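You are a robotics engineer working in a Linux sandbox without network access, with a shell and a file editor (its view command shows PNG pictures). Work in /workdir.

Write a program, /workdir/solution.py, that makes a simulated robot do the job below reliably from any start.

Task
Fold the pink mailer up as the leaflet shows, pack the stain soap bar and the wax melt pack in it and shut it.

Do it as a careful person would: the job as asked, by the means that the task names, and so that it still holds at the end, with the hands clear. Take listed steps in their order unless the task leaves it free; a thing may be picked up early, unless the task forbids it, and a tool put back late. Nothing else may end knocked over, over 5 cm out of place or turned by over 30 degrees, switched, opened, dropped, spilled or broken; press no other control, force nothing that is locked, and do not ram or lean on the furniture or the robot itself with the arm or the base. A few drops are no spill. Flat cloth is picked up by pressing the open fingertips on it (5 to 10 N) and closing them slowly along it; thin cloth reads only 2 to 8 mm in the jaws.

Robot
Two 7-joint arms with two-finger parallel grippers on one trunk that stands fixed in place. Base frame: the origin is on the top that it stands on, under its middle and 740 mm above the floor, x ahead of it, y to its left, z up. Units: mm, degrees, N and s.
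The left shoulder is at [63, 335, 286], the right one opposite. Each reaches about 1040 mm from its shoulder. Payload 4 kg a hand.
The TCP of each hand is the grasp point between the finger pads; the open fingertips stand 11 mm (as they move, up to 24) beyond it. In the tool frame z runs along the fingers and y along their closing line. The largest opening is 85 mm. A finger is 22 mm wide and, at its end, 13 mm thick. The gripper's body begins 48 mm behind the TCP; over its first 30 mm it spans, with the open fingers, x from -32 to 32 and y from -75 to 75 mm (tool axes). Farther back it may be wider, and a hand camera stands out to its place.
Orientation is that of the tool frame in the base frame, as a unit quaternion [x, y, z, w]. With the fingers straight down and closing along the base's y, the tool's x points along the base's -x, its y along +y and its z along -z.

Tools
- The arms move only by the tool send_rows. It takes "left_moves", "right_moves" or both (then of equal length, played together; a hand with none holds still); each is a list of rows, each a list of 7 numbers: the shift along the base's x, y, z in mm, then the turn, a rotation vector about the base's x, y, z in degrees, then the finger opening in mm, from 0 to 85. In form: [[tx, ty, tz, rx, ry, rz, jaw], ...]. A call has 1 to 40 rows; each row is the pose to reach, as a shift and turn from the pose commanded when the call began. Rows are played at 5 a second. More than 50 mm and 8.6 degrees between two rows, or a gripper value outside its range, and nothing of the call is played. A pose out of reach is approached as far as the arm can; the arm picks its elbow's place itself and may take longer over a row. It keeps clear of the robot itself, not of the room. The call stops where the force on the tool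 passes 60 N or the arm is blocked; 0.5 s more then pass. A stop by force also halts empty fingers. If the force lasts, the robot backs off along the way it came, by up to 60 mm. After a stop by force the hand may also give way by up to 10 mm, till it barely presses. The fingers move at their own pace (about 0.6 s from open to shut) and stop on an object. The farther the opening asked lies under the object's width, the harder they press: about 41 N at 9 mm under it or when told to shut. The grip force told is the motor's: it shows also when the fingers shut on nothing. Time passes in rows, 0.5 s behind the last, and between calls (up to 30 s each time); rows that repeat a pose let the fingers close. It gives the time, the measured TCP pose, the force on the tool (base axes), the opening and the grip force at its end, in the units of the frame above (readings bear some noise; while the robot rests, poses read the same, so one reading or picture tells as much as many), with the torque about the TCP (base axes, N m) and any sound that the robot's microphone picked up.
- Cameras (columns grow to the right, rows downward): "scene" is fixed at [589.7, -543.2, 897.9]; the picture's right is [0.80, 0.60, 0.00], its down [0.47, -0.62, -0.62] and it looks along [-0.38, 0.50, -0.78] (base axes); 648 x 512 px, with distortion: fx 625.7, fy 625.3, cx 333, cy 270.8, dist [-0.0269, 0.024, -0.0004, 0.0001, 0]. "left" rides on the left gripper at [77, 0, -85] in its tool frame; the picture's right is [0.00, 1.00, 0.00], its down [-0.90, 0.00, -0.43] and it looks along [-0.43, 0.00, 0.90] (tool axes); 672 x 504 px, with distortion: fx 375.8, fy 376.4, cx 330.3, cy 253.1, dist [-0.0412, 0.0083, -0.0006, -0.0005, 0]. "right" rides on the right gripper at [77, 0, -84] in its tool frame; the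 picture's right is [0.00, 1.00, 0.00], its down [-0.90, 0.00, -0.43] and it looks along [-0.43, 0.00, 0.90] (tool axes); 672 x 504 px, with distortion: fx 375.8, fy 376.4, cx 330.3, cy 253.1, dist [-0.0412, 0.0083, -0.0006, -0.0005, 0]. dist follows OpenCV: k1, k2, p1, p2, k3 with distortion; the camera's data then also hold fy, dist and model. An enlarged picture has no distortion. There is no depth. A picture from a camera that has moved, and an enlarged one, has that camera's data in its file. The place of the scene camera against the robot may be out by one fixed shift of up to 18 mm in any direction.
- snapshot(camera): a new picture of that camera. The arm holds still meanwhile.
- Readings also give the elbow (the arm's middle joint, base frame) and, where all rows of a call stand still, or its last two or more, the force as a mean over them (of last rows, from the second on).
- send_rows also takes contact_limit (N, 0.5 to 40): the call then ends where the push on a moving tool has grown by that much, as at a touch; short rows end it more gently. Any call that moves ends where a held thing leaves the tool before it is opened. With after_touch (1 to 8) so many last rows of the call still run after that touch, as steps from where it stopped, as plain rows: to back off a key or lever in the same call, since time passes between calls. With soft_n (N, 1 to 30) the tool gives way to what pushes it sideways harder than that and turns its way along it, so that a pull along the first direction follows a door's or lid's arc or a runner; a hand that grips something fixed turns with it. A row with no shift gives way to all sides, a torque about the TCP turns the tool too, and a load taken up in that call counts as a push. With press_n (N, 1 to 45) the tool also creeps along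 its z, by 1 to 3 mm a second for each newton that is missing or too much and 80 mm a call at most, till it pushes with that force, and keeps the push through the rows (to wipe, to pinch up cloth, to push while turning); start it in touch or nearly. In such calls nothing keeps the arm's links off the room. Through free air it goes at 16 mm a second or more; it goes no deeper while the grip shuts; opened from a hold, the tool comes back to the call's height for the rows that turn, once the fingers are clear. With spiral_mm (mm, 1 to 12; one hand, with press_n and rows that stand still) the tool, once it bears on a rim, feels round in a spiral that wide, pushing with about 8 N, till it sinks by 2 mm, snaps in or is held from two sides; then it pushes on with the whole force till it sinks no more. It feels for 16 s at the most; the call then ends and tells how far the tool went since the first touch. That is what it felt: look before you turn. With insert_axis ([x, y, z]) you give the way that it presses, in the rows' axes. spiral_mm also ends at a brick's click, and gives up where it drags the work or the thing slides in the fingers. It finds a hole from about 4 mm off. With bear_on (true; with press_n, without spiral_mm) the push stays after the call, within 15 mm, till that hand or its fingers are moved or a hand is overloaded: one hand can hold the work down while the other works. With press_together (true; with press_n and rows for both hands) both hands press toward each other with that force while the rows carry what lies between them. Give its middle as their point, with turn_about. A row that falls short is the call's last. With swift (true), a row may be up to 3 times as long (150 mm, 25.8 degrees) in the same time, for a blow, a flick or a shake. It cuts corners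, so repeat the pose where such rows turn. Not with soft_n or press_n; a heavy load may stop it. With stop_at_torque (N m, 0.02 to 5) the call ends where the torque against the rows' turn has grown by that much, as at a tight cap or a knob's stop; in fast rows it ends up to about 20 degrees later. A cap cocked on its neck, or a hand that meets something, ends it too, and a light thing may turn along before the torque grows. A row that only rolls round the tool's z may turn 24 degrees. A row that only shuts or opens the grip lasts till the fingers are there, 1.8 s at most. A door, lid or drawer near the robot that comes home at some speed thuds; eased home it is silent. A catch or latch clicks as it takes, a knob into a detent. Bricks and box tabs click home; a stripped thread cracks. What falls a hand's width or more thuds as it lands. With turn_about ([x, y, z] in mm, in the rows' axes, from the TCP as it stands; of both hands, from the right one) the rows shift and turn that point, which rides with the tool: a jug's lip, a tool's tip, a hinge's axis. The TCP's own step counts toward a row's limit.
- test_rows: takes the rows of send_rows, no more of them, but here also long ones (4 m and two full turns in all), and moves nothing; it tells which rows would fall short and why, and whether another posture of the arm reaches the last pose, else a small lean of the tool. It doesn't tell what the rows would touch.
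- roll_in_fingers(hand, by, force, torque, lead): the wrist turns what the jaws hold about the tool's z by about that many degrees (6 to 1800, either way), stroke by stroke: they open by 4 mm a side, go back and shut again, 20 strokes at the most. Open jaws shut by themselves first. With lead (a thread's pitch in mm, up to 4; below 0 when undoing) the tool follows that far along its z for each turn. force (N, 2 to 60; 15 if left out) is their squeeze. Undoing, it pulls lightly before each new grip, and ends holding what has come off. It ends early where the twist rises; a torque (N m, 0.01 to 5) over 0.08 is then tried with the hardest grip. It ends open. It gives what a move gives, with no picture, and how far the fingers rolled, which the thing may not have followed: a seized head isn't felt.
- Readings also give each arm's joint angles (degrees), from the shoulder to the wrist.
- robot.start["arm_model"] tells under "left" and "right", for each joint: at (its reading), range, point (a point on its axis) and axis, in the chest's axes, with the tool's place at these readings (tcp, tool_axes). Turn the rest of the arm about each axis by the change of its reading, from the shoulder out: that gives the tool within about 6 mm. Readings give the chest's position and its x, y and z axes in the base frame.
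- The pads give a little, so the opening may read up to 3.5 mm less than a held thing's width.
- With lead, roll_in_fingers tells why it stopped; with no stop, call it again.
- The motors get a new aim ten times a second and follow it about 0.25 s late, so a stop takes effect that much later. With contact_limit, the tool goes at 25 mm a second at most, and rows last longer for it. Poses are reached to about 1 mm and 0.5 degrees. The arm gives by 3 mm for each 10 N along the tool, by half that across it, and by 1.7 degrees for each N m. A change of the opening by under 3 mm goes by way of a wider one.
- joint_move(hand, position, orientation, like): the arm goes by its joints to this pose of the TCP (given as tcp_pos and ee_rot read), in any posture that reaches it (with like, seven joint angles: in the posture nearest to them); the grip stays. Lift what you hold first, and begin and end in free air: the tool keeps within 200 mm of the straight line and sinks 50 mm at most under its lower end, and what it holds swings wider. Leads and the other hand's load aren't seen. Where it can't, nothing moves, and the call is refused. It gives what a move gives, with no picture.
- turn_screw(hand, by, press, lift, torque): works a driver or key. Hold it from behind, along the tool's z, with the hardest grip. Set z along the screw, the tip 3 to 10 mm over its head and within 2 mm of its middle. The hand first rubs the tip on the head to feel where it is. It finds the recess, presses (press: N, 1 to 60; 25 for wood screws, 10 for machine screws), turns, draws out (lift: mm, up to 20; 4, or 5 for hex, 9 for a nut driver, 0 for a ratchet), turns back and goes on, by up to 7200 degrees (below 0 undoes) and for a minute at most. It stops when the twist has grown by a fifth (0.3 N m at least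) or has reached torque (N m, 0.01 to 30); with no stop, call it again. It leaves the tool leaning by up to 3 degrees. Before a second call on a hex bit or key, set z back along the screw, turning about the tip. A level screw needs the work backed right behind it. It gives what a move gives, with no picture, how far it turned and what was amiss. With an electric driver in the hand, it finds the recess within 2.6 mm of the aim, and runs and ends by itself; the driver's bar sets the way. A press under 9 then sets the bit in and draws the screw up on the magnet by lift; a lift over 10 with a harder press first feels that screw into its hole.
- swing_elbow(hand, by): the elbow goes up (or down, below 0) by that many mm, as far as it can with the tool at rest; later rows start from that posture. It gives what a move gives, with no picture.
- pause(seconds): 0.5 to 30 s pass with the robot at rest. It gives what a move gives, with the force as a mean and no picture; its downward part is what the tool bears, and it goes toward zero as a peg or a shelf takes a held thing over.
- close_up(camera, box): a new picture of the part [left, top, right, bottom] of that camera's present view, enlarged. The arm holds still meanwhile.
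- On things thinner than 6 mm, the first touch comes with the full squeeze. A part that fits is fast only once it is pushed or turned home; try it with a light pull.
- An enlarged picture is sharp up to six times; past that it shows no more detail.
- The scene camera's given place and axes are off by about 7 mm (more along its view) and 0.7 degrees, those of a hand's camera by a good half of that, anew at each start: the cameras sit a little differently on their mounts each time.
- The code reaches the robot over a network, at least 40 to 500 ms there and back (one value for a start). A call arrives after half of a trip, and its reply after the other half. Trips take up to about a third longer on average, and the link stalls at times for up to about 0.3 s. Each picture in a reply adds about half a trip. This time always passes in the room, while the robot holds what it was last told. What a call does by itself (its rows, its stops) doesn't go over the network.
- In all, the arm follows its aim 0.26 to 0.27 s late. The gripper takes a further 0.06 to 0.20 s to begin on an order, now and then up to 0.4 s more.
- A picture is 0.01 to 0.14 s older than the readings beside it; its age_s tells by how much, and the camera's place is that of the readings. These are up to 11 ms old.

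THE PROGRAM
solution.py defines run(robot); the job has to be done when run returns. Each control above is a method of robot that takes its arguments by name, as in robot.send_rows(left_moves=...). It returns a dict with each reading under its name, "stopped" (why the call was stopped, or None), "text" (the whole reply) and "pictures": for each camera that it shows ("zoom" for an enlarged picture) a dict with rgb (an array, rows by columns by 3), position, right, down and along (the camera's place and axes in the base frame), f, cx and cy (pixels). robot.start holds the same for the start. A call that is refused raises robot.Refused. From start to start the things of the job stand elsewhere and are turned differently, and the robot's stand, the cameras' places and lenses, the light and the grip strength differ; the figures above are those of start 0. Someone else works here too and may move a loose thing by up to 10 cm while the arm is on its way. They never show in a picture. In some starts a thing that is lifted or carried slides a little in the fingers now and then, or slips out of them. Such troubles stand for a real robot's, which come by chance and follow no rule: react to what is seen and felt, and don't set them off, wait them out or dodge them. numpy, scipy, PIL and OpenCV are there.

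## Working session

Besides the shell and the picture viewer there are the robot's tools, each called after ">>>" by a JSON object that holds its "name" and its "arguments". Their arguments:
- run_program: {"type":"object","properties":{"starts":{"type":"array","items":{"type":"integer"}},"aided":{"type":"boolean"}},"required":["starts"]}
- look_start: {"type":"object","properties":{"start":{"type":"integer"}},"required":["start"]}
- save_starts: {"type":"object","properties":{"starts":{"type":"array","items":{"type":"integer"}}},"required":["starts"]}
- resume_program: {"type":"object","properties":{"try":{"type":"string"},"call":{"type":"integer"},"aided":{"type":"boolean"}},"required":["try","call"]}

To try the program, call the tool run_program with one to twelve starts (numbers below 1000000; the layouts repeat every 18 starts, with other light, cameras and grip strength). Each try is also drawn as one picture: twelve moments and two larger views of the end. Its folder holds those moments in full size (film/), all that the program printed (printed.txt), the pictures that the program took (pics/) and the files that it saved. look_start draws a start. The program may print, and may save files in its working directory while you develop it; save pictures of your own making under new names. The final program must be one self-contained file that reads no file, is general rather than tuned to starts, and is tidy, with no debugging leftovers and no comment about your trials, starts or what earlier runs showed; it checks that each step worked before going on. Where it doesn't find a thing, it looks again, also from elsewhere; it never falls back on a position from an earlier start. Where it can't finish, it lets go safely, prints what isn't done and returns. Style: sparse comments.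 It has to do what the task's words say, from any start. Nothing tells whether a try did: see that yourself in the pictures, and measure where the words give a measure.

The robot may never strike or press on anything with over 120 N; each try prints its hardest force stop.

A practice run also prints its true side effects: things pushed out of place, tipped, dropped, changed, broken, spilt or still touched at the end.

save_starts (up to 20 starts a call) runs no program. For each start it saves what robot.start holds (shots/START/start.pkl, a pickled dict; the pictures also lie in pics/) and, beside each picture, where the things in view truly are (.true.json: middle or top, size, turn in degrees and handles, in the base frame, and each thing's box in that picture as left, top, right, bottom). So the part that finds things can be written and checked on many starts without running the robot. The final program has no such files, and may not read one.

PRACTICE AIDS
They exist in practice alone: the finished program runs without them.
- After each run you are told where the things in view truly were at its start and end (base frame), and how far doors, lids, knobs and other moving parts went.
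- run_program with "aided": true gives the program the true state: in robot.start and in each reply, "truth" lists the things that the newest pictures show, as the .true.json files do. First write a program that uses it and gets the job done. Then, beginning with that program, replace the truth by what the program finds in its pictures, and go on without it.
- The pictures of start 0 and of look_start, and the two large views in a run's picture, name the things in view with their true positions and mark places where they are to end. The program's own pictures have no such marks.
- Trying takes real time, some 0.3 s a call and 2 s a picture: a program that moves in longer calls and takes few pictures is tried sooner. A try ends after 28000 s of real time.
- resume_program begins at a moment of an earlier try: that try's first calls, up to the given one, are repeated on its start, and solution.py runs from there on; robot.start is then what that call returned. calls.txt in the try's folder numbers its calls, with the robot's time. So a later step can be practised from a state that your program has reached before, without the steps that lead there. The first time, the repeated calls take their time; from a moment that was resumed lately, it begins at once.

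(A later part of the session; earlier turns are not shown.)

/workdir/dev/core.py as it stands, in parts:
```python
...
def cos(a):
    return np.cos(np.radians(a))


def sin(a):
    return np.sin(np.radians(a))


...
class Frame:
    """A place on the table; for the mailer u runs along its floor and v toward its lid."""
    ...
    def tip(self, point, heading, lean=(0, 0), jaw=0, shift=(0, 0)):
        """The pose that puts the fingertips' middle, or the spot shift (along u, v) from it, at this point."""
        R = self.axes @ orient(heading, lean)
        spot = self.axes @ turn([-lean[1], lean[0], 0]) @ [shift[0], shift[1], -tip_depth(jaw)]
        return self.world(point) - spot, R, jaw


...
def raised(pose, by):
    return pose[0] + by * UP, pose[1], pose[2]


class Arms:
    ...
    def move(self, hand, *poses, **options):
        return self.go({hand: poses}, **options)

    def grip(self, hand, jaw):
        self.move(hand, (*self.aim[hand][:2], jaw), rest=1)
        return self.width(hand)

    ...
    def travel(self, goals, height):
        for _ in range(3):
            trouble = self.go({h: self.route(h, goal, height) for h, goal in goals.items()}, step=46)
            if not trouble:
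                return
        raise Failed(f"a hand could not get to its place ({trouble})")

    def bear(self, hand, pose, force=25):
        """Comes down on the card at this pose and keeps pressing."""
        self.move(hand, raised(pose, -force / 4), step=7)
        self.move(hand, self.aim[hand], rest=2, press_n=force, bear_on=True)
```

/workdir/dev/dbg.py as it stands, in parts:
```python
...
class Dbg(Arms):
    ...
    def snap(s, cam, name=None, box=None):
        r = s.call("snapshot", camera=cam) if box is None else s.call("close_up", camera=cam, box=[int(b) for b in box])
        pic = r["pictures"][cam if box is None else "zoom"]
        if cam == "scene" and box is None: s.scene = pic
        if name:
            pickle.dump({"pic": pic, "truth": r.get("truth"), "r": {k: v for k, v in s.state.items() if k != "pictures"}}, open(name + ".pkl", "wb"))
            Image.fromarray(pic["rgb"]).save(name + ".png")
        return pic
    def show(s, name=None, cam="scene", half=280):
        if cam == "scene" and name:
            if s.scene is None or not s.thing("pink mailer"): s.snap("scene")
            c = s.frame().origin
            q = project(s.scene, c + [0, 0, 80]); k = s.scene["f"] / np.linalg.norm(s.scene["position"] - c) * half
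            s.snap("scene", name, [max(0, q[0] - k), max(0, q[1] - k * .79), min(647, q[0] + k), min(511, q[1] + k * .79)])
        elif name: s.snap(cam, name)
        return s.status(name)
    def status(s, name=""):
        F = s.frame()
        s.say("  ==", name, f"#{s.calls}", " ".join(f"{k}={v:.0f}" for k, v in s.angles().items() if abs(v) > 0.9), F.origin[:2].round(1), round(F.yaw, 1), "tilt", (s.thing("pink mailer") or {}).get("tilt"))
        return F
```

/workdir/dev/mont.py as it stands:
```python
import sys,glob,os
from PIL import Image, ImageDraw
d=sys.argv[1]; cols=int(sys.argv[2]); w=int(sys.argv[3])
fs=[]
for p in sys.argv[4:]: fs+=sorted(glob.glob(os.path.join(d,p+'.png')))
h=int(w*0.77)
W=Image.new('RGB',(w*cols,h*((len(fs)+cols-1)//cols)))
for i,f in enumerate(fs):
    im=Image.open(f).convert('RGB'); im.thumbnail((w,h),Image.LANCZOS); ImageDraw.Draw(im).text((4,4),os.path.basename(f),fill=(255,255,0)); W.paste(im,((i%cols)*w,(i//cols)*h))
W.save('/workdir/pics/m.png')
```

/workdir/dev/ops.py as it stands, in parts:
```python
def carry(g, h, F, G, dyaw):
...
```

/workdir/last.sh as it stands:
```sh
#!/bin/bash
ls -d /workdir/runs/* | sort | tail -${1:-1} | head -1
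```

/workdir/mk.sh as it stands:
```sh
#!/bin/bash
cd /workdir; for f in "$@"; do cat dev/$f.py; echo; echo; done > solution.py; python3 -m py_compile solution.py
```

```bash
cd /workdir; cat runs/020_start10/log.txt | cut -c1-220; ls runs/020_start10 runs/020_start10/film; cat runs/020_start10/calls.txt | cut -c1-100 | tail -12; cat dev/e10.py
```

```text
  ==  #1 F=89 [229.6  99.8] 113.0 tilt 0
#2 t36 l tip[30,-60,26] e[0.4,-1.9,-6.1] F[-0.1,1.1,2.4] w3.5 q[64,29,32,138,-43,23,-107] F=88
#3 t39 l tip[29,-59,26] e[2.3,-2.0,-6.1] F[0.7,1.3,1.5] w3.4 q[54,42,31,105,-31,42,-96] 
  ==  #3 F=89 [378.  53.] 90.0 tilt 0
#4 t46 r tip[-56,96,16] e[-0.8,0.9,0.9] F[-1.1,0.6,-0.8] w0.0 q[57,37,-16,138,116,29,-3] 
#5 t48 r tip[-55,96,7] e[-0.3,1.0,9.0] F[-5.3,3.3,23.0] w0.0 q[56,39,-18,138,119,32,-6] 
#6 t49 r tip[-55,96,6] e[-0.3,0.9,9.0] F[-5.1,2.9,22.5] w0.0 q[56,39,-18,138,119,31,-6] 
#7 t52 l tip[19,22,142] e[3.5,-0.9,-3.0] F[3.0,0.4,5.3] w2.9 q[76,19,40,117,-16,49,-117] F=-0 B=92
  == a0 #8 B=92 L=1 [317.2  52.8] 45.0 tilt 92
#9 t54 r tip[-78,-10,31] e[0.1,-0.2,-8.1] F[0.8,0.6,-0.1] w0.0 q[58,33,-17,139,111,28,0] 
#11 t65 r tip[-182,-186,132] e[0.2,-0.9,-8.4] F[0.2,-0.1,-0.2] w0.0 q[28,10,3,128,0,42,-174] 
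#12 t67 l tip[-1,41,124] e[0.8,-0.5,-4.5] F[-0.4,0.9,3.8] w3.1 q[107,14,49,133,4,30,-153] F=-10 B=115
#13 t68 l tip[3,44,97] e[0.3,-0.8,-4.7] F[-1.0,0.3,4.4] w2.8 q[136,29,66,141,-2,18,-163] F=-19 B=135
  == a1 #14 F=-19 B=135 [255.   55.3] 60.0 tilt 136
#15 t70 l tip[1,48,79] e[0.6,-0.8,-4.7] F[-1.1,1.0,8.7] w2.8 q[142,38,65,143,-8,15,-167] F=-26 L=10 B=138 ro=-2 rbe=-2
  == a2 #16 F=-26 L=10 B=138 ro=-2 rbe=-2 [245.5  55.3] 60.0 tilt 149
#17 t74 l tip[28,-6,140] e[1.8,-2.3,-7.6] F[-0.5,-0.0,0.3] w2.8 q[77,24,48,113,-23,53,-107] F=6 B=79
  == a3 #18 F=6 B=79 [337.6  54.4] 88.7 tilt 84
#19 t77 l tip[28,-59,25] e[1.7,-1.7,-6.9] F[-0.5,-0.6,0.8] w3.3 q[57,43,37,105,-36,44,-91] F=80 ro=0 B=62 rbe=-0
  == a4 #20 F=80 B=62 [378.8  53.4] 90.3 tilt 9
#21 t80 l tip[28,-59,26] e[2.0,-2.4,-6.6] F[-0.9,-0.8,1.1] w2.8 q[74,39,36,115,-38,38,-102] L=0
#22 t82 l tip[28,-73,38] e[2.0,-1.9,-7.1] F[0.1,-0.0,0.4] w85.0 q[74,39,36,116,-38,38,-102] F=37
#23 t83 l tip[27,-73,99] e[1.3,-1.8,-6.2] F[-0.5,-0.6,0.1] w85.0 q[79,32,43,113,-30,46,-109] 
  == a5 #24 F=37 B=63 [250.8   0.4] 90.0 tilt 0
runs/020_start10:
a0.pkl
a0.png
a1.pkl
a1.png
a2.pkl
a2.png
a3.pkl
a3.png
a4.pkl
a4.png
a5.pkl
a5.png
calls.txt
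film
film.png
log.txt
pics
printed.txt
solution.py

runs/020_start10/film:
00_34s.png
01_35s.png
02_35s.png
03_46s.png
04_52s.png
05_63s.png
06_63s.png
07_68s.png
08_74s.png
09_80s.png
10_80s.png
11_84s.png
26 68.2 s send_rows
27 68.5 s close_up
28 70.5 s send_rows
29 70.7 s close_up
30 73.6 s send_rows
31 73.9 s close_up
32 77.0 s send_rows
33 77.2 s close_up
34 80.2 s send_rows
35 82.0 s send_rows
36 83.3 s send_rows
37 83.6 s close_up
def run(robot):
    g = Dbg(robot)
    F = g.status()
    hold = F.tip([-28, 20, 3], 180, (-10, 12))
    g.travel({"right": raised(hold, 12)}, 200)
    g.bear("right", hold, 38)
    lift_edge(g, "left", lambda d, z: F.tip([30, -59 - d, z], -90, (0, 0), 0, (0, 11)), 62, 8, [(12, 10, 1), (25, 10, 3), (45, 8, 6), (65, 4, 10), (90, 0, 15), (100, 0, 14)], 150)
    g.show("a0")
    if g.angles()["F"] < 60: return
    g.move("left", F.tip([30, -110, 70], -90))
    g.travel({"right": TABLE.tip([400, -400, 200], 0)}, 150)
    F = g.status()
    g.travel({"left": F.tip([30, -80, 32], 0, (0, 0), 80)}, 100)
    g.grip("left", 0)
    F = g.show("a1")
    carry(g, "left", F, Frame(240, 0, -90), -90 - F.yaw)
    F = g.show("a2")
    g.grip("left", 85)
    hold = F.tip([-190, 10, 3], 180, (0, 12))
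    g.travel({"left": raised(hold, 12)}, 120)
    F = g.status()
    g.bear("left", hold, 25)
    F = g.show("a3")
```

View /workdir/runs/020_start10/a5.png

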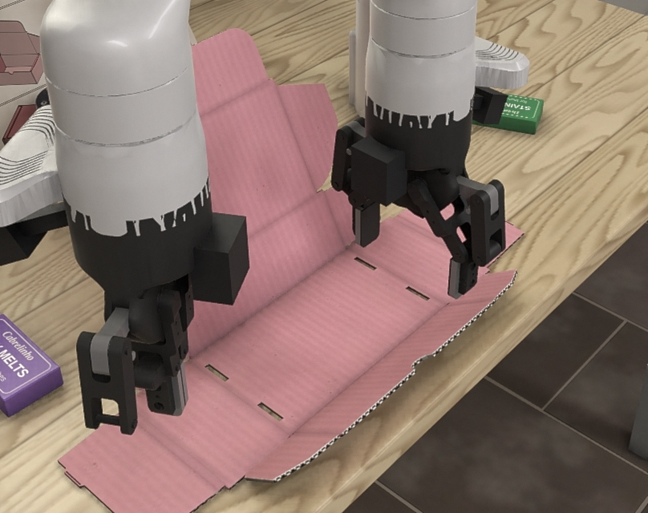

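View /workdir/pics/maps.png

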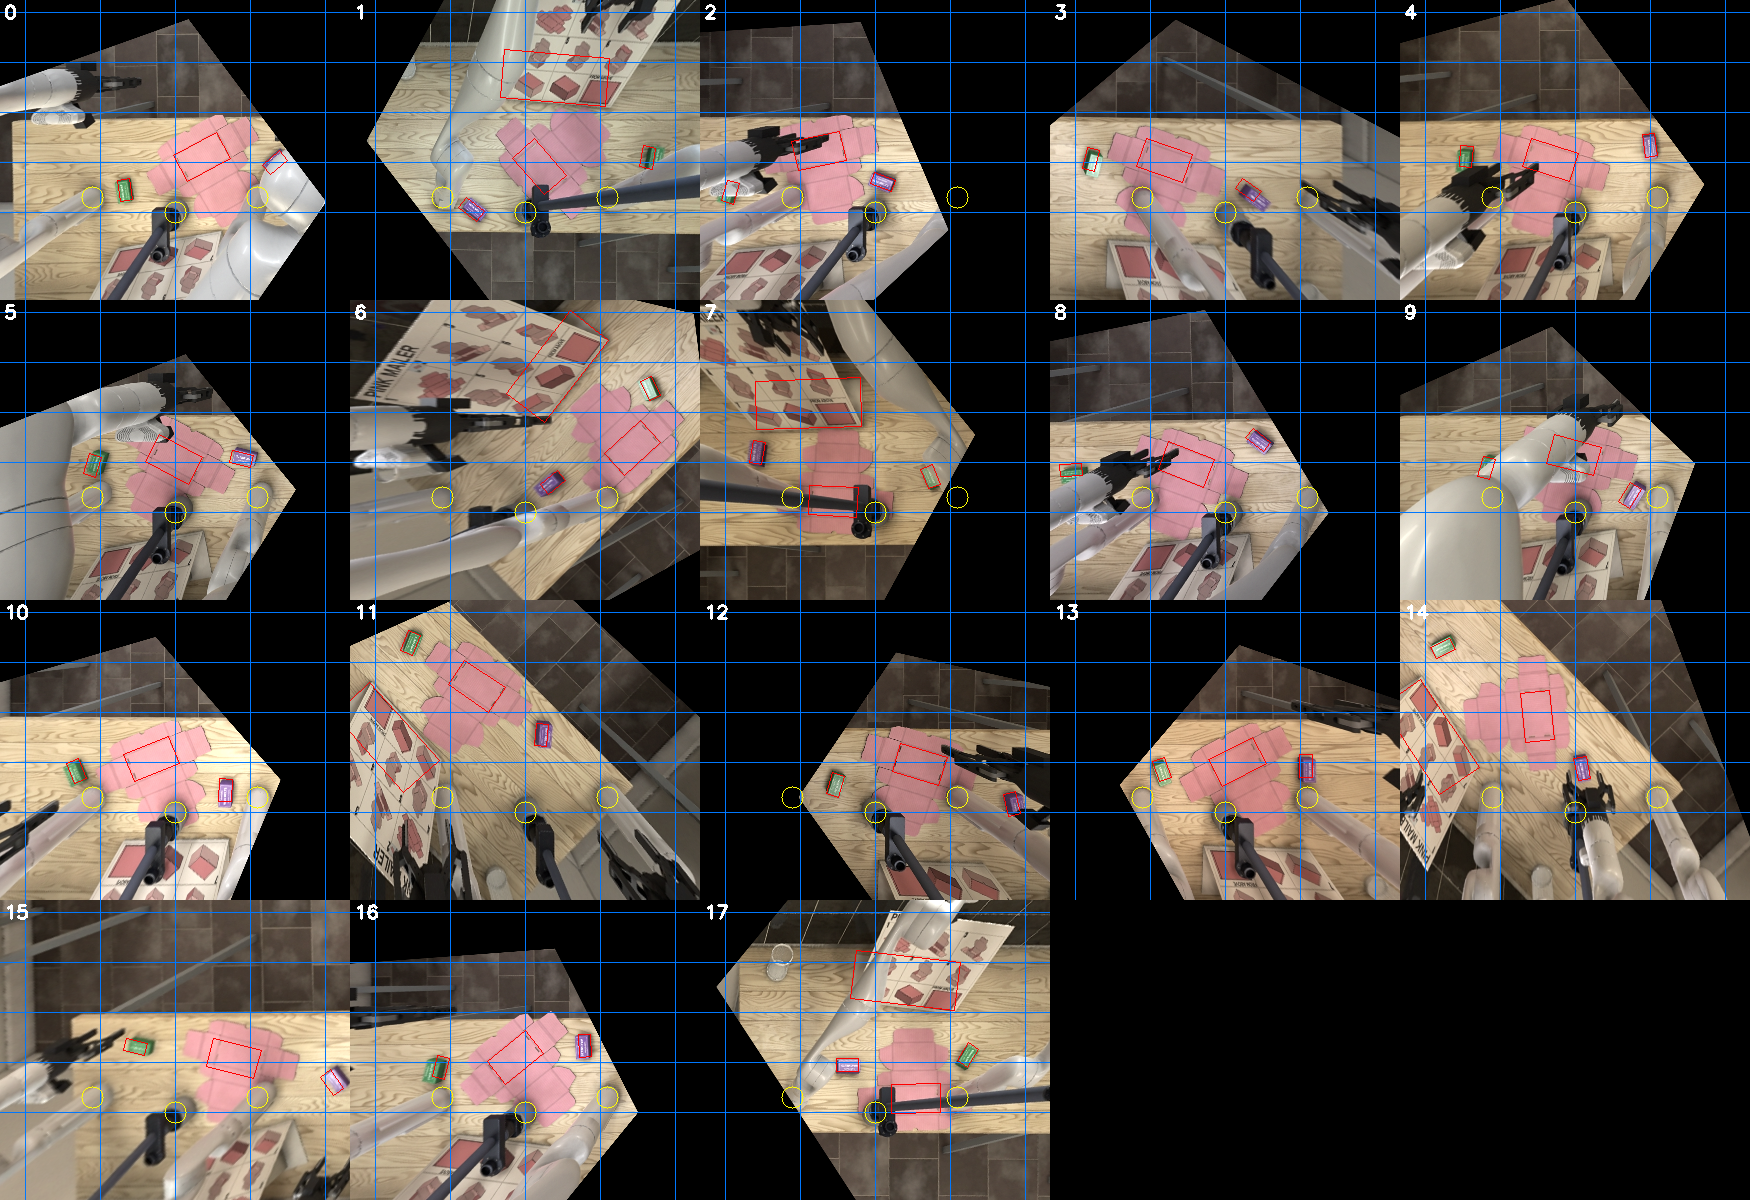

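```bash
cd /workdir; ls pics | head -50; python3 - <<'E'
import pickle
d=pickle.load(open('runs/020_start10/a5.pkl','rb'))
for t in d['truth']: print({k:v for k,v in t.items() if k not in ('box',)})
E
```

```text
g.png
lf.png
m.png
m0.png
m1.png
maps.png
rect.png
{'name': 'pink mailer', 'centre': [251.0, 0.0, 2.0], 'size': [196.0, 118.0, 3.0], 'yaw': 90.0, 'tilt': 0, 'foot_top_z': [0.0, 3.0]}
{'name': 'stain soap bar', 'centre': [166.0, 394.0, 10.0], 'size': [85.0, 50.0, 19.0], 'yaw': -157.0, 'tilt': 0, 'foot_top_z': [0.0, 19.0]}
{'name': 'pink mailer inside', 'top': [247.0, 0.0, 3.0], 'size': [152.0, 91.0], 'yaw': 90.0}
{'name': 'wax melt pack', 'centre': [89.0, -202.0, 10.0], 'size': [90.0, 50.0, 20.0], 'yaw': -3.0, 'tilt': 0, 'foot_top_z': [0.0, 20.0]}
{'name': 'pink mailer front wall', 'centre': [335.0, 0.0, 20.0], 'moves': 'turns', 'axis': [0.0, -1.0, 0.0], 'pivot': [310.0, 0.0, 2.0], 'now': 36.8, 'shut_open': [90.0, 0.0]}
{'name': 'pink mailer right front ear', 'centre': [334.0, 121.0, 20.0], 'handles': [[331.0, 142.0, 17.0]], 'moves': 'turns', 'axis': [0.8, 0.0, 0.6], 'pivot': [336.0, 95.0, 21.0], 'now': -0.0, 'shut_open': [90.0, 0.0]}
{'name': 'pink mailer left front ear', 'centre': [333.0, -121.0, 20.0], 'handles': [[330.0, -142.0, 17.0]], 'moves': 'turns', 'axis': [-0.8, 0.0, -0.6], 'pivot': [335.0, -95.0, 21.0], 'now': 0.0, 'shut_open': [90.0, 0.0]}
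{'name': 'pink mailer right outer wall', 'centre': [251.0, 130.0, 2.0], 'moves': 'turns', 'axis': [1.0, 0.0, 0.0], 'pivot': [251.0, 99.0, 2.0], 'now': 0.2, 'shut_open': [90.0, 0.0]}
{'name': 'pink mailer left inner wall', 'centre': [250.0, -199.0, 2.0], 'handles': [[250.0, -222.0, 2.0]], 'moves': 'turns', 'axis': [-1.0, 0.0, 0.0], 'pivot': [250.0, -168.0, 2.0], 'now': -0.6, 'shut_open': [90.0, 0.0]}
{'name': 'pink mailer back wall', 'centre': [177.0, 1.0, 30.0], 'moves': 'turns', 'axis': [0.0, 1.0, 0.0], 'pivot': [192.0, 1.0, 2.0], 'now': 63.2, 'shut_open': [90.0, 0.0]}
{'name': 'pink mailer left wall top', 'centre': [250.0, -165.0, 2.0], 'moves': 'turns', 'axis': [-1.0, 0.0, 0.0], 'pivot': [250.0, -161.0, 2.0], 'now': -0.6, 'shut_open': [90.0, 0.0]}
{'name': 'pink mailer left outer wall', 'centre': [250.0, -130.0, 2.0], 'moves': 'turns', 'axis': [-1.0, 0.0, 0.0], 'pivot': [250.0, -98.0, 2.0], 'now': 0.6, 'shut_open': [90.0, 0.0]}
{'name': 'pink mailer lid', 'centre': [137.0, 1.0, 109.0], 'moves': 'turns', 'axis': [0.0, 1.0, 0.0], 'pivot': [163.0, 1.0, 58.0], 'now': 0.2, 'shut_open': [90.0, 0.0]}
{'name': 'pink mailer right wall top', 'centre': [251.0, 165.0, 2.0], 'moves': 'turns', 'axis': [1.0, 0.0, 0.0], 'pivot': [251.0, 162.0, 2.0], 'now': -0.0, 'shut_open': [90.0, 0.0]}
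{'name': 'pink mailer right back ear', 'centre': [178.0, 122.0, 28.0], 'handles': [[180.0, 142.0, 25.0]], 'moves': 'turns', 'axis': [0.45, 0.0, -0.89], 'pivot': [177.0, 96.0, 30.0], 'now': -0.1, 'shut_open': [90.0, 0.0]}
{'name': 'pink mailer right lid wing', 'centre': [138.0, 111.0, 110.0], 'handles': [[132.0, 134.0, 121.0]], 'moves': 'turns', 'axis': [0.45, 0.0, -0.89], 'pivot': [139.0, 88.0, 108.0], 'now': 0.1, 'shut_open': [90.0, 0.0]}
```

View /workdir/pics/lf.png

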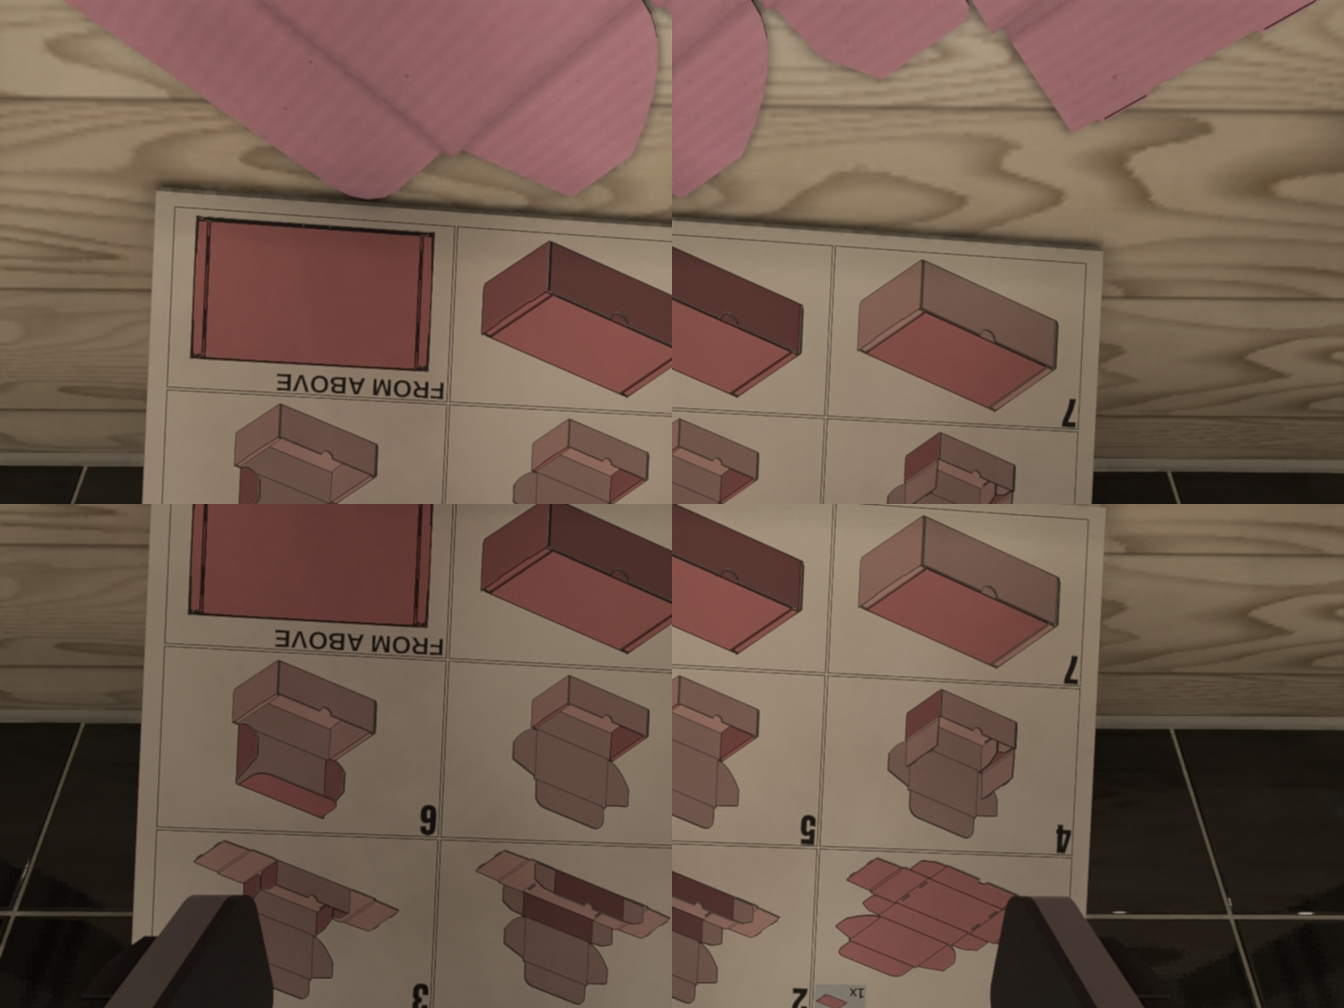

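View /workdir/pics/rect.png

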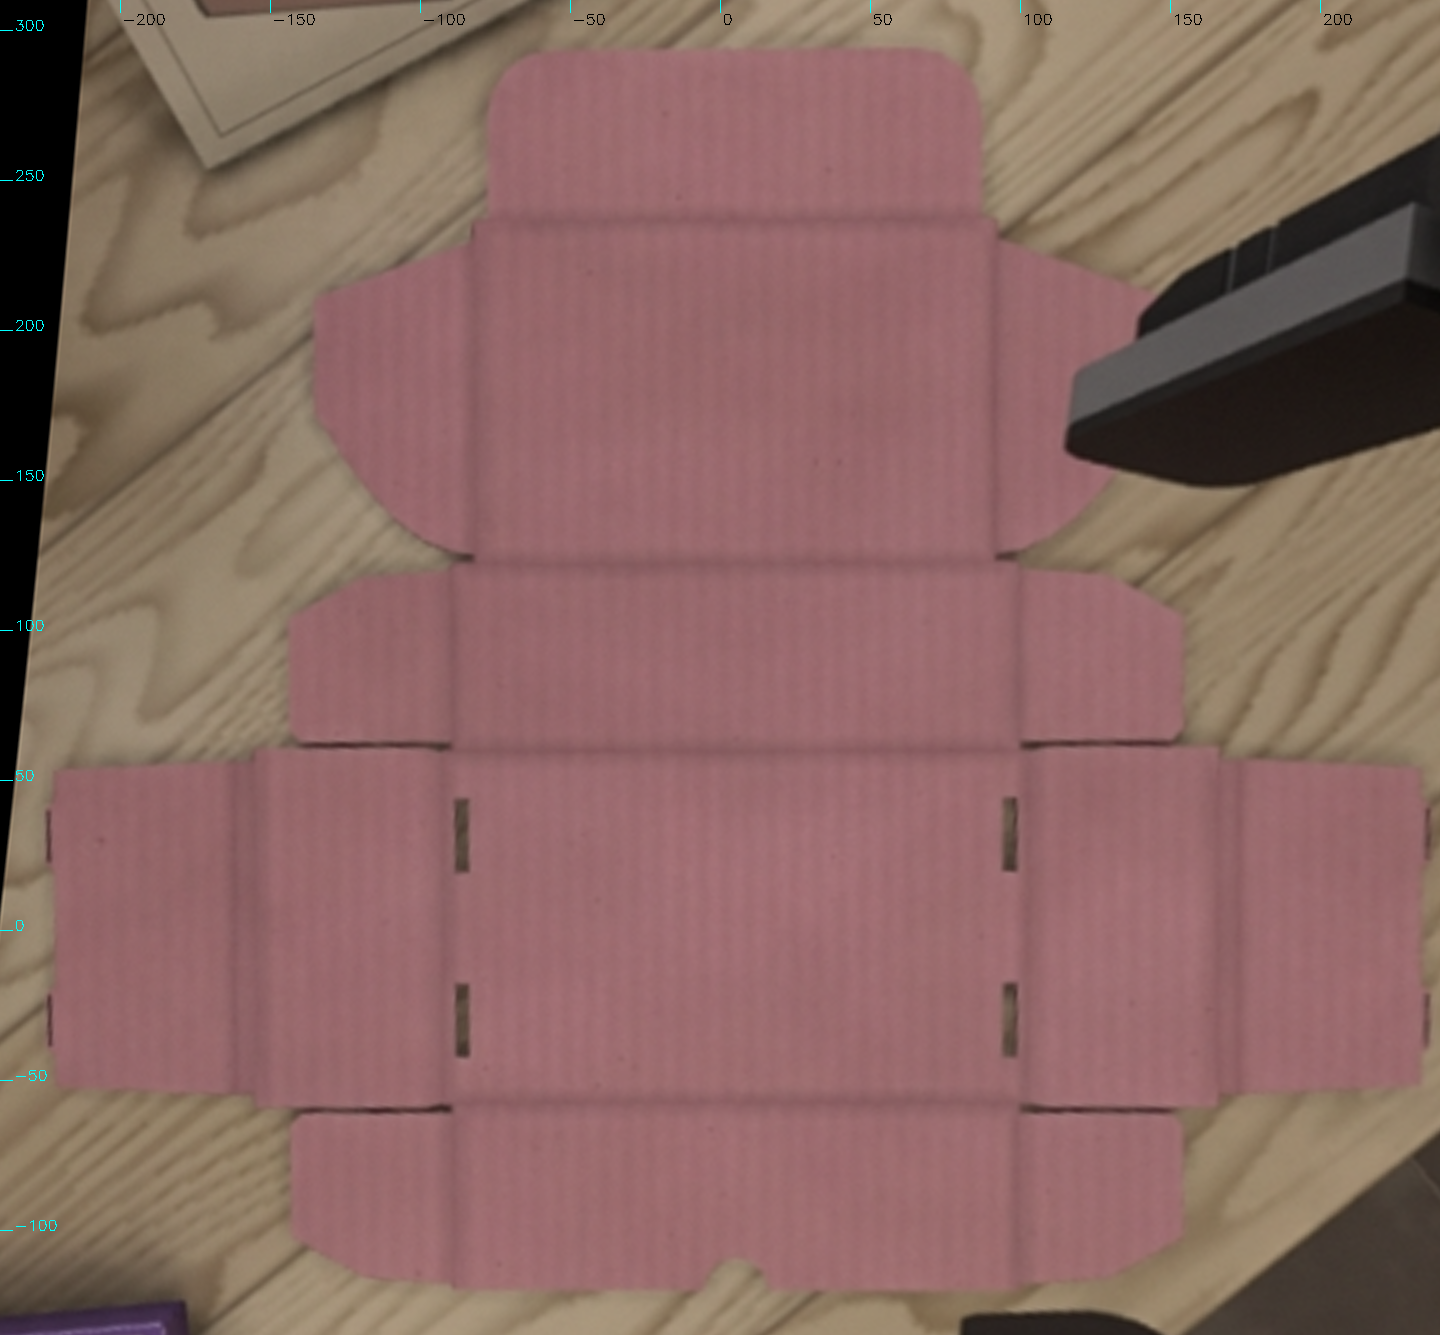

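```bash
cd /workdir; python3 - <<'E'
import pickle
d=pickle.load(open('shots/10/start.pkl','rb'))
m=d['arm_model']['left']
print([ (j['range']) for j in (m['joints'] if 'joints' in m else m)] if not isinstance(m,dict) or 'joints' in m else m)
E
cat > dev/e14.py <<'E'
def run(robot):
    g = Dbg(robot); g.snap("scene")
    F = Frame(378.8, 53.4, 90.3)
    G = Frame(283, 0, 90)
    carry(g, "left", F, G, G.yaw - F.yaw)
    F = g.status()
    hold = F.tip([-182, 0, 3], -90, (-10, 0))
    g.travel({"right": raised(hold, 12)}, 120)
    g.bear("right", hold, 38)
    g.grip("left", 85)
    g.move("left", raised(g.aim["left"], 60))
    F = g.status()
    P = lambda u, v, z, lean=0: F.tip([u, v, z], 180, (0, lean))
    g.travel({"left": P(65, 185, 235)}, 270)
    g.move("left", P(65, 185, 185))
    g.show("a0")
    g.move("left", P(55, 120, 195), P(40, 59, 200, 5), P(20, -15, 180, 18))
    g.status()
    g.move("left", P(20, -15, 110, 20))
    g.status()
    g.move("left", P(20, 12, 45, 20), step=15)
    g.status()
    g.move("left", P(20, 20, 24, 20), step=8)
    g.show("a1")
    g.move("left", P(20, 12, 45, 20), P(20, -15, 110, 20), P(20, 0, 180, 18), P(20, 70, 200, 10), P(40, 100, 225, 0), P(40, 100, 260, 0))
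    F = g.show("a2")
    Q = lambda v, z: F.tip([-45, v, z], -90, (0, 0), 0, (0, 11))
    g.travel({"left": Q(-125, 20)}, 280)
    g.move("left", Q(-107, 22), Q(-88, 38), Q(-62, 46), step=12)
    g.status()
    g.move("left", *[Q(-59 - 50 * cos(a), 3 + 50 * sin(a)) for a in (105, 120, 135, 150, 160)], step=12)
    g.show("a3")
    g.move("left", *[Q(-59 - 50 * cos(a), 3 + 50 * sin(a)) for a in (135, 110, 85)], Q(-75, 90))
    g.show("a4")
E
./mk.sh core dbg ops e14
```

```text
{'at': [23.98, 13.31, 58.6, 92.33, -11.48, 80.79, -144.21], 'range': [[-175.0, 175.0], [-126.0, 126.0], [-175.0, 175.0], [2.0, 145.0], [-175.0, 175.0], [-117.0, 117.0], [-175.0, 175.0]], 'point': [[60.0, 330.0, -128.3], [62.2, 334.9, 0.0], [109.0, 321.1, 204.8], [156.8, 296.2, 408.2], [327.2, 411.3, 373.7], [412.1, 472.3, 356.8], [412.3, 472.2, 189.4]], 'axis': [[0.0, 0.0, -1.0], [0.4064, 0.9137, 0.0], [0.2104, -0.0936, 0.9731], [-0.5472, 0.8136, 0.1965], [0.8009, 0.5772, -0.1595], [-0.5847, 0.8113, 0.0], [0.0005, 0.0004, -1.0]], 'slides': [False, False, False, False, False, False, False], 'tcp': [412.4, 472.3, 47.3], 'tool_axes': [[-1.0, 0.0002, -0.0005], [0.0002, 1.0, 0.0004], [0.0005, 0.0004, -1.0]]}
```

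>>> {"name": "resume_program", "arguments": {"try": "020_start10", "call": 33, "aided": true}}

```text
start 10: the program ran to its end; ended at 124 s after 23 calls; force stops 0; side effects: gift box left inner is still touched; picture: runs/021_start10/film.png
truly, at the start (base frame, mm): pink mailer middle [214.0, 93.0, 2.0], turned 112.0 degrees; stain soap bar middle [166.0, 394.0, 10.0], turned -157.0 degrees; pink mailer inside top [210.0, 92.0, 3.0], turned 112.0 degrees; wax melt pack middle [89.0, -202.0, 10.0], turned -3.0 degrees; pink mailer left front ear middle [343.0, 15.0, 2.0], turned to -0.0 degrees (shut 90.0, open 0.0); pink mailer front wall middle [298.0, 128.0, 2.0], turned to 0.0 degrees (shut 90.0, open 0.0); pink mailer left outer wall middle [264.0, -27.0, 2.0], turned to -0.0 degrees (shut 90.0, open 0.0); pink mailer left wall top middle [277.0, -59.0, 2.0], turned to 0.0 degrees (shut 90.0, open 0.0); pink mailer left inner wall middle [290.0, -91.0, 2.0], turned to 0.0 degrees (shut 90.0, open 0.0); pink mailer left back ear middle [178.0, -53.0, 2.0], turned to 0.0 degrees (shut 90.0, open 0.0); pink mailer right front ear middle [250.0, 239.0, 2.0], turned to -0.0 degrees (shut 90.0, open 0.0); pink mailer back wall middle [130.0, 59.0, 2.0], turned to -0.0 degrees (shut 90.0, open 0.0); pink mailer right outer wall middle [165.0, 213.0, 2.0], turned to -0.0 degrees (shut 90.0, open 0.0); pink mailer right wall top middle [151.0, 246.0, 2.0], turned to 0.0 degrees (shut 90.0, open 0.0); pink mailer left lid wing middle [90.0, -77.0, 2.0], turned to 0.0 degrees (shut 90.0, open 0.0)
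truly, at the end (base frame, mm): pink mailer middle [283.0, -1.0, 2.0], turned 90.0 degrees; stain soap bar middle [166.0, 394.0, 10.0], turned -157.0 degrees; wax melt pack middle [89.0, -202.0, 10.0], turned -3.0 degrees; pink mailer left inner wall middle [283.0, -200.0, 1.0], turned to 1.4 degrees (shut 90.0, open 0.0); pink mailer left wall top middle [283.0, -165.0, 1.0], turned to -1.2 degrees (shut 90.0, open 0.0); pink mailer left outer wall middle [283.0, -131.0, 2.0], turned to -0.0 degrees (shut 90.0, open 0.0); pink mailer left back ear middle [217.0, -122.0, 31.0], turned to -4.4 degrees (shut 90.0, open 0.0); pink mailer left front ear middle [351.0, -122.0, 30.0], turned to -3.0 degrees (shut 90.0, open 0.0); pink mailer front wall middle [350.0, -1.0, 32.0], turned to 75.3 degrees (shut 90.0, open 0.0); pink mailer left lid wing middle [213.0, -111.0, 122.0], turned to 0.5 degrees (shut 90.0, open 0.0); pink mailer lid middle [213.0, -1.0, 121.0], turned to 8.2 degrees (shut 90.0, open 0.0); pink mailer back wall middle [219.0, -1.0, 33.0], turned to 80.9 degrees (shut 90.0, open 0.0); pink mailer right front ear middle [351.0, 121.0, 30.0], turned to -3.0 degrees (shut 90.0, open 0.0); pink mailer tuck flap middle [212.0, -1.0, 206.0], turned to 0.4 degrees (shut 90.0, open 0.0); pink mailer right outer wall middle [283.0, 129.0, 2.0], turned to 0.0 degrees (shut 90.0, open 0.0); pink mailer right wall top middle [283.0, 164.0, 2.0], turned to 0.0 degrees (shut 90.0, open 0.0)
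truly, parts that move: pink mailer left front ear turns from 90 (shut) to 0 (open) degrees: -0 at the start, -9 to -0 on the way, -3 at the end; pink mailer front wall turns from 90 (shut) to 0 (open) degrees: 0 at the start, -40.1 to 142.6 on the way, 75.3 at the end; pink mailer left outer wall turns from 90 (shut) to 0 (open) degrees: -0 at the start, -2 to 0.6 on the way, -0 at the end; pink mailer left wall top turns from 90 (shut) to 0 (open) degrees: 0 at the start, -1.2 to 0.3 on the way, -1.2 at the end; pink mailer left inner wall turns from 90 (shut) to 0 (open) degrees: 0 at the start, -0.5 to 1.6 on the way, 1.4 at the end; pink mailer left back ear turns from 90 (shut) to 0 (open) degrees: 0 at the start, -12.4 to 0.6 on the way, -4.4 at the end; pink mailer right front ear turns from 90 (shut) to 0 (open) degrees: -0 at the start, -9 to -0 on the way, -3 at the end; pink mailer back wall turns from 90 (shut) to 0 (open) degrees: -0 at the start, -0 to 143.5 on the way, 80.9 at the end
```

```bash
cd /workdir; D=$(./last.sh); echo $D; cut -c1-200 $D/log.txt; python3 dev/mont.py $D 3 480 'a?'
```

```text
/workdir/runs/021_start10
#2 t80 l tip[28,-59,26] e[0.0,-0.3,0.5] F[-0.3,-1.3,1.2] w2.7 q[72,40,36,113,-38,39,-101] F=88 B=62 L=6
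  ==  #2 F=88 B=62 L=6 [283.   -0.8] 90.0 tilt 1
#3 t85 r tip[-182,1,15] e[0.1,1.0,0.4] F[0.0,-1.0,-0.9] w0.0 q[7,30,-19,144,4,4,-27] 
#4 t87 r tip[-182,-1,2] e[0.4,-0.3,8.9] F[0.2,2.3,26.6] w0.0 q[9,33,-17,144,4,0,-27] 
#5 t88 r tip[-182,-1,2] e[0.4,-0.3,8.7] F[-0.1,3.6,36.8] w0.0 q[9,33,-17,144,4,0,-27] 
#6 t90 l tip[29,-60,38] e[-0.1,-0.3,-0.5] F[-0.2,-0.0,-0.2] w84.6 q[72,40,36,113,-37,39,-101] F=48
#7 t91 l tip[29,-59,98] e[0.0,0.4,-0.3] F[0.1,0.2,-0.1] w84.6 q[76,34,42,111,-30,47,-107] 
  ==  #7 li=1 F=48 B=62 L=6 [282.2  -0.8] 90.0 tilt 0
#8 t98 l tip[65,186,235] e[-0.0,0.4,-0.2] F[-0.4,-0.5,-0.1] w0.1 q[96,-3,14,118,1,64,8] 
#9 t99 l tip[65,186,185] e[-0.3,0.4,-0.1] F[-1.0,0.6,0.7] w0.1 q[95,2,13,125,0,53,9] 
  == a0 #10 li=1 lt=-1 L=6 B=62 F=48 [283.  -1.] 90.0 tilt 0
#11 t102 l tip[20,-14,180] e[0.1,-0.2,0.4] F[-0.4,0.2,1.0] w0.1 q[88,13,26,117,14,44,18] L=10 B=108
  ==  #11 li=1 lt=-1 L=10 B=108 F=48 [283.  -1.] 90.0 tilt 0
#12 t104 l tip[21,-14,110] e[0.6,-0.1,-0.4] F[0.1,1.4,0.4] w0.1 q[88,22,26,124,17,28,12] B=121
  ==  #12 li=1 lt=-1 L=11 B=121 F=48 [283.  -1.] 90.0 tilt 0
#13 t105 l tip[19,13,47] e[-0.4,0.2,2.3] F[-0.1,-0.5,6.0] w0.1 q[93,31,28,129,17,16,4] B=137 L=11 lbe=-2 rbe=-2
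  ==  #13 li=1 lt=-1 B=137 L=11 lbe=-2 F=48 rbe=-2 [283.   -0.8] 90.0 tilt 0
#14 t107 l tip[17,21,33] e[-2.7,0.6,8.5] F[0.9,2.6,22.0] w0.1 q[95,34,28,130,17,12,2] B=143 L=9 lbe=-10 rbe=-10
  == a1 #15 li=1 lt=-1 B=144 L=9 lbe=-12 rbe=-12 F=48 [283.   -0.8] 90.0 tilt 0
#16 t111 l tip[40,101,260] e[0.4,0.2,0.2] F[-0.4,0.6,0.2] w0.1 q[84,2,18,109,-1,69,24] lbe=-4 B=81 rbe=-4
  == a2 #17 li=1 lt=-1 lbe=-4 L=8 B=81 F=48 rbe=-4 [283.  -1.] 90.0 tilt 0
#18 t116 l tip[-45,-137,20] e[0.5,-1.3,0.1] F[0.1,0.9,-0.1] w0.1 q[66,49,34,91,-34,50,-19] 
#19 t118 l tip[-45,-75,46] e[0.0,-1.4,0.2] F[0.0,-2.3,-0.6] w0.1 q[74,43,35,100,-32,48,-24] li=2 F=87 lo=-2
  ==  #19 li=2 F=87 lo=-2 lbe=-4 B=81 L=8 [283.   -0.8] 90.0 tilt 0
#20 t121 l tip[-46,-32,33] e[-0.2,-8.4,12.7] F[5.0,-7.4,23.5] w0.1 q[79,42,35,106,-34,42,-26] F=142 lo=0 lfe=-7 rfe=-7
  == a3 #21 li=1 lt=-1 F=143 lfe=-9 lbe=-4 B=81 L=8 rfe=-9 [283.   -0.8] 90.0 tilt 0
#22 t124 l tip[-45,-86,90] e[-0.1,0.2,0.1] F[-0.6,-0.4,0.3] w0.1 q[74,40,38,96,-29,55,-25] lfe=-3 F=75 rfe=-3
  == a4 #23 li=1 lt=-1 lbe=-4 lfe=-3 F=75 L=8 B=81 rfe=-3 [283.  -1.] 90.0 tilt 0
```

View /workdir/pics/m.png

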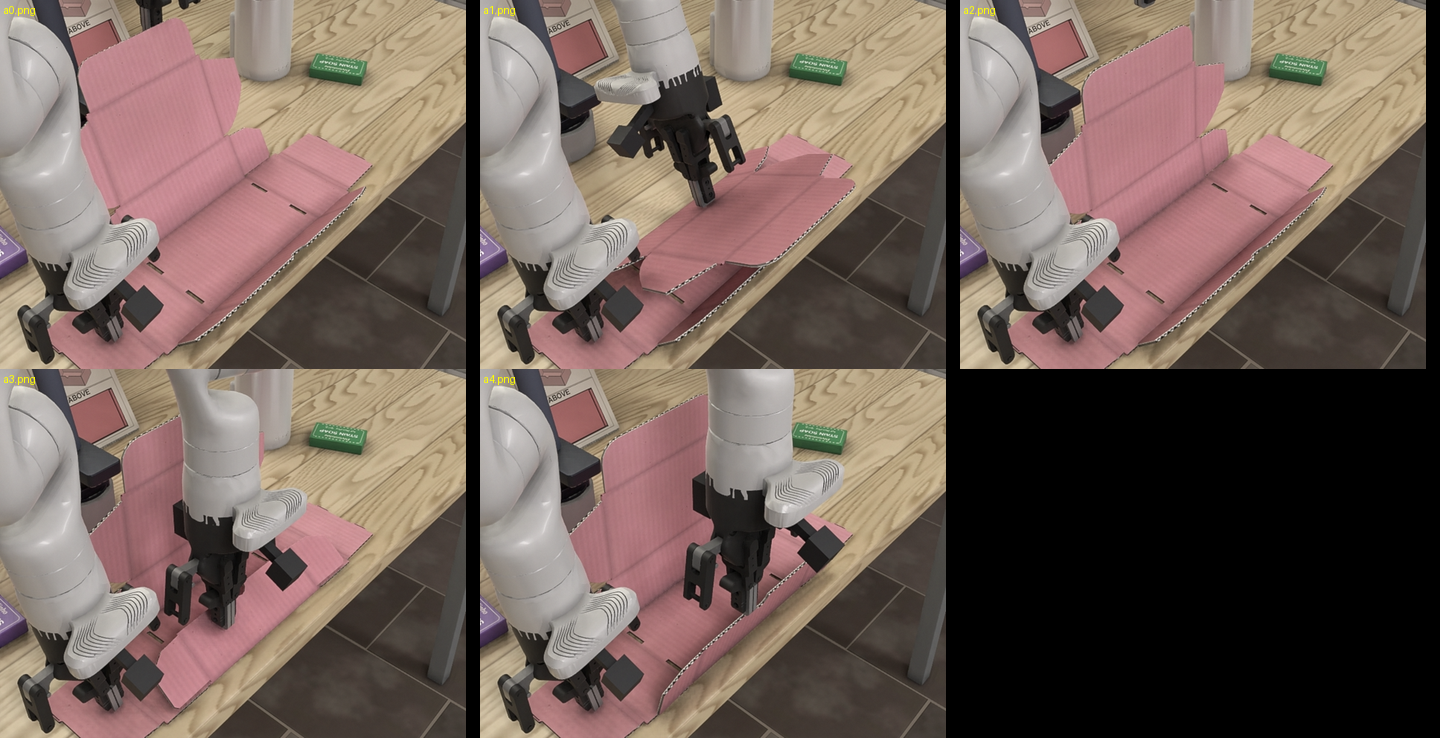

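```bash
cd /workdir
cat > dev/e15.py <<'E'
def run(robot):
    g = Dbg(robot); g.snap("scene")
    F = g.status()
    g.move("right", raised(g.aim["right"], -9), step=5)
    g.move("right", g.aim["right"], rest=2, press_n=38, bear_on=True)
    h, s = "left", 1
    def front(a, r=42): return F.tip([s * (94.6 + r * cos(a)), -62 + r * sin(a), 12], -90, (0, -5))
    g.travel({h: front(-40, 48)}, 110)
    for seg in ([-20, 0, 20], [40, 60, 80], [100, 115], [130], [140]):
        g.move(h, *[front(a) for a in seg], step=12)
    g.show("a0")
    g.move(h, front(110), front(80), front(60))
    g.show("a1")
    g.travel({h: F.tip([150, 34, 12], 0, (0, 0), 85)}, 110)
    g.show("a2")
    def back(a, head, lean, jaw=0, r=42):
        return F.tip([s * (94.6 + r * cos(a)), 62 - r * sin(a), 12], head, (0, lean), jaw)
    g.move(h, F.tip([146, 20, 12], 0, (0, -5), 70), F.tip([140, 18, 12], 0, (0, -8), 40))
    g.move(h, F.tip([128, 22, 12], -10, (0, -12), 0), rest=2)
    g.show("a3")
    g.move(h, back(70, -45, -18), back(90, -75, -20), step=12)
    g.move(h, back(115, -90, -22), step=12)
    g.move(h, back(130, -90, -22), step=12)
    g.move(h, back(140, -90, -22), step=12)
    g.show("a4")
    g.move(h, back(110, -90, -22), back(80, -90, -15), back(65, -90, -10))
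    g.move(h, raised(g.aim[h], 100))
    g.show("a5")
E
./mk.sh core dbg ops e15; tail -1 runs/021_start10/calls.txt; cat > rl.sh <<'E'
#!/bin/bash
cd /workdir; D=$(./last.sh); echo $D $(tail -1 $D/calls.txt); cut -c1-${2:-170} $D/log.txt | sed 's/ q\[[^]]*\]//'; python3 dev/mont.py $D ${1:-3} 480 'a?'
E
chmod +x rl.sh
```

```text
56 123.8 s close_up
```

>>> {"name": "resume_program", "arguments": {"try": "021_start10", "call": 56, "aided": true}}

```text
start 10: the program ran to its end; ended at 156 s after 25 calls; force stops 1, the hardest at 64 N; side effects: gift box left side is still touched; gift box left roll is still touched; picture: runs/022_start10/film.png
truly, at the start (base frame, mm): pink mailer middle [214.0, 93.0, 2.0], turned 112.0 degrees; stain soap bar middle [166.0, 394.0, 10.0], turned -157.0 degrees; pink mailer inside top [210.0, 92.0, 3.0], turned 112.0 degrees; wax melt pack middle [89.0, -202.0, 10.0], turned -3.0 degrees; pink mailer left front ear middle [343.0, 15.0, 2.0], turned to -0.0 degrees (shut 90.0, open 0.0); pink mailer front wall middle [298.0, 128.0, 2.0], turned to 0.0 degrees (shut 90.0, open 0.0); pink mailer left outer wall middle [264.0, -27.0, 2.0], turned to -0.0 degrees (shut 90.0, open 0.0); pink mailer left wall top middle [277.0, -59.0, 2.0], turned to 0.0 degrees (shut 90.0, open 0.0); pink mailer left inner wall middle [290.0, -91.0, 2.0], turned to 0.0 degrees (shut 90.0, open 0.0); pink mailer left back ear middle [178.0, -53.0, 2.0], turned to 0.0 degrees (shut 90.0, open 0.0); pink mailer right front ear middle [250.0, 239.0, 2.0], turned to -0.0 degrees (shut 90.0, open 0.0); pink mailer back wall middle [130.0, 59.0, 2.0], turned to -0.0 degrees (shut 90.0, open 0.0); pink mailer right outer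 wall middle [165.0, 213.0, 2.0], turned to -0.0 degrees (shut 90.0, open 0.0); pink mailer right wall top middle [151.0, 246.0, 2.0], turned to 0.0 degrees (shut 90.0, open 0.0); pink mailer left lid wing middle [90.0, -77.0, 2.0], turned to 0.0 degrees (shut 90.0, open 0.0)
truly, at the end (base frame, mm): pink mailer middle [264.0, -27.0, 2.0], turned 95.0 degrees; stain soap bar middle [166.0, 394.0, 10.0], turned -157.0 degrees; pink mailer inside top [260.0, -27.0, 3.0], turned 95.0 degrees; wax melt pack middle [89.0, -202.0, 10.0], turned -3.0 degrees; pink mailer left wall top middle [278.0, -191.0, 1.0], turned to 1.5 degrees (shut 90.0, open 0.0); pink mailer left outer wall middle [275.0, -157.0, 1.0], turned to -0.2 degrees (shut 90.0, open 0.0); pink mailer left inner wall middle [281.0, -225.0, 3.0], turned to 0.8 degrees (shut 90.0, open 0.0); pink mailer left front ear middle [348.0, -141.0, 28.0], turned to -3.1 degrees (shut 90.0, open 0.0); pink mailer left back ear middle [208.0, -154.0, 31.0], turned to -4.5 degrees (shut 90.0, open 0.0); pink mailer right lid wing middle [180.0, 76.0, 121.0], turned to 0.5 degrees (shut 90.0, open 0.0); pink mailer right front ear middle [304.0, 81.0, 40.0], turned to 70.5 degrees (shut 90.0, open 0.0); pink mailer right back ear middle [186.0, 88.0, 31.0], turned to -4.5 degrees (shut 90.0, open 0.0); pink mailer left lid wing middle [200.0, -143.0, 121.0], turned to 0.5 degrees (shut 90.0, open 0.0); pink mailer right outer wall middle [252.0, 102.0, 2.0], turned to 0.0 degrees (shut 90.0, open 0.0); pink mailer right wall top middle [249.0, 137.0, 2.0], turned to 1.0 degrees (shut 90.0, open 0.0); pink mailer right inner wall middle [246.0, 171.0, 3.0], turned to 1.1 degrees (shut 90.0, open 0.0)
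truly, parts that move: pink mailer left front ear turns from 90 (shut) to 0 (open) degrees: -0 at the start, -9 to -0 on the way, -3.1 at the end; pink mailer front wall turns from 90 (shut) to 0 (open) degrees: 0 at the start, 0 to 142.6 on the way, 68.4 at the end; pink mailer left outer wall turns from 90 (shut) to 0 (open) degrees: -0 at the start, -1.5 to 1.4 on the way, -0.2 at the end; pink mailer left wall top turns from 90 (shut) to 0 (open) degrees: 0 at the start, -1.5 to 1.5 on the way, 1.5 at the end; pink mailer left inner wall turns from 90 (shut) to 0 (open) degrees: 0 at the start, -0.5 to 1.6 on the way, 0.8 at the end; pink mailer left back ear turns from 90 (shut) to 0 (open) degrees: 0 at the start, -12.5 to 0.4 on the way, -4.5 at the end; pink mailer right front ear turns from 90 (shut) to 0 (open) degrees: -0 at the start, -9.1 to 131.4 on the way, 70.5 at the end; pink mailer back wall turns from 90 (shut) to 0 (open) degrees: -0 at the start, -0 to 143.6 on the way, 79.3 at the end
```

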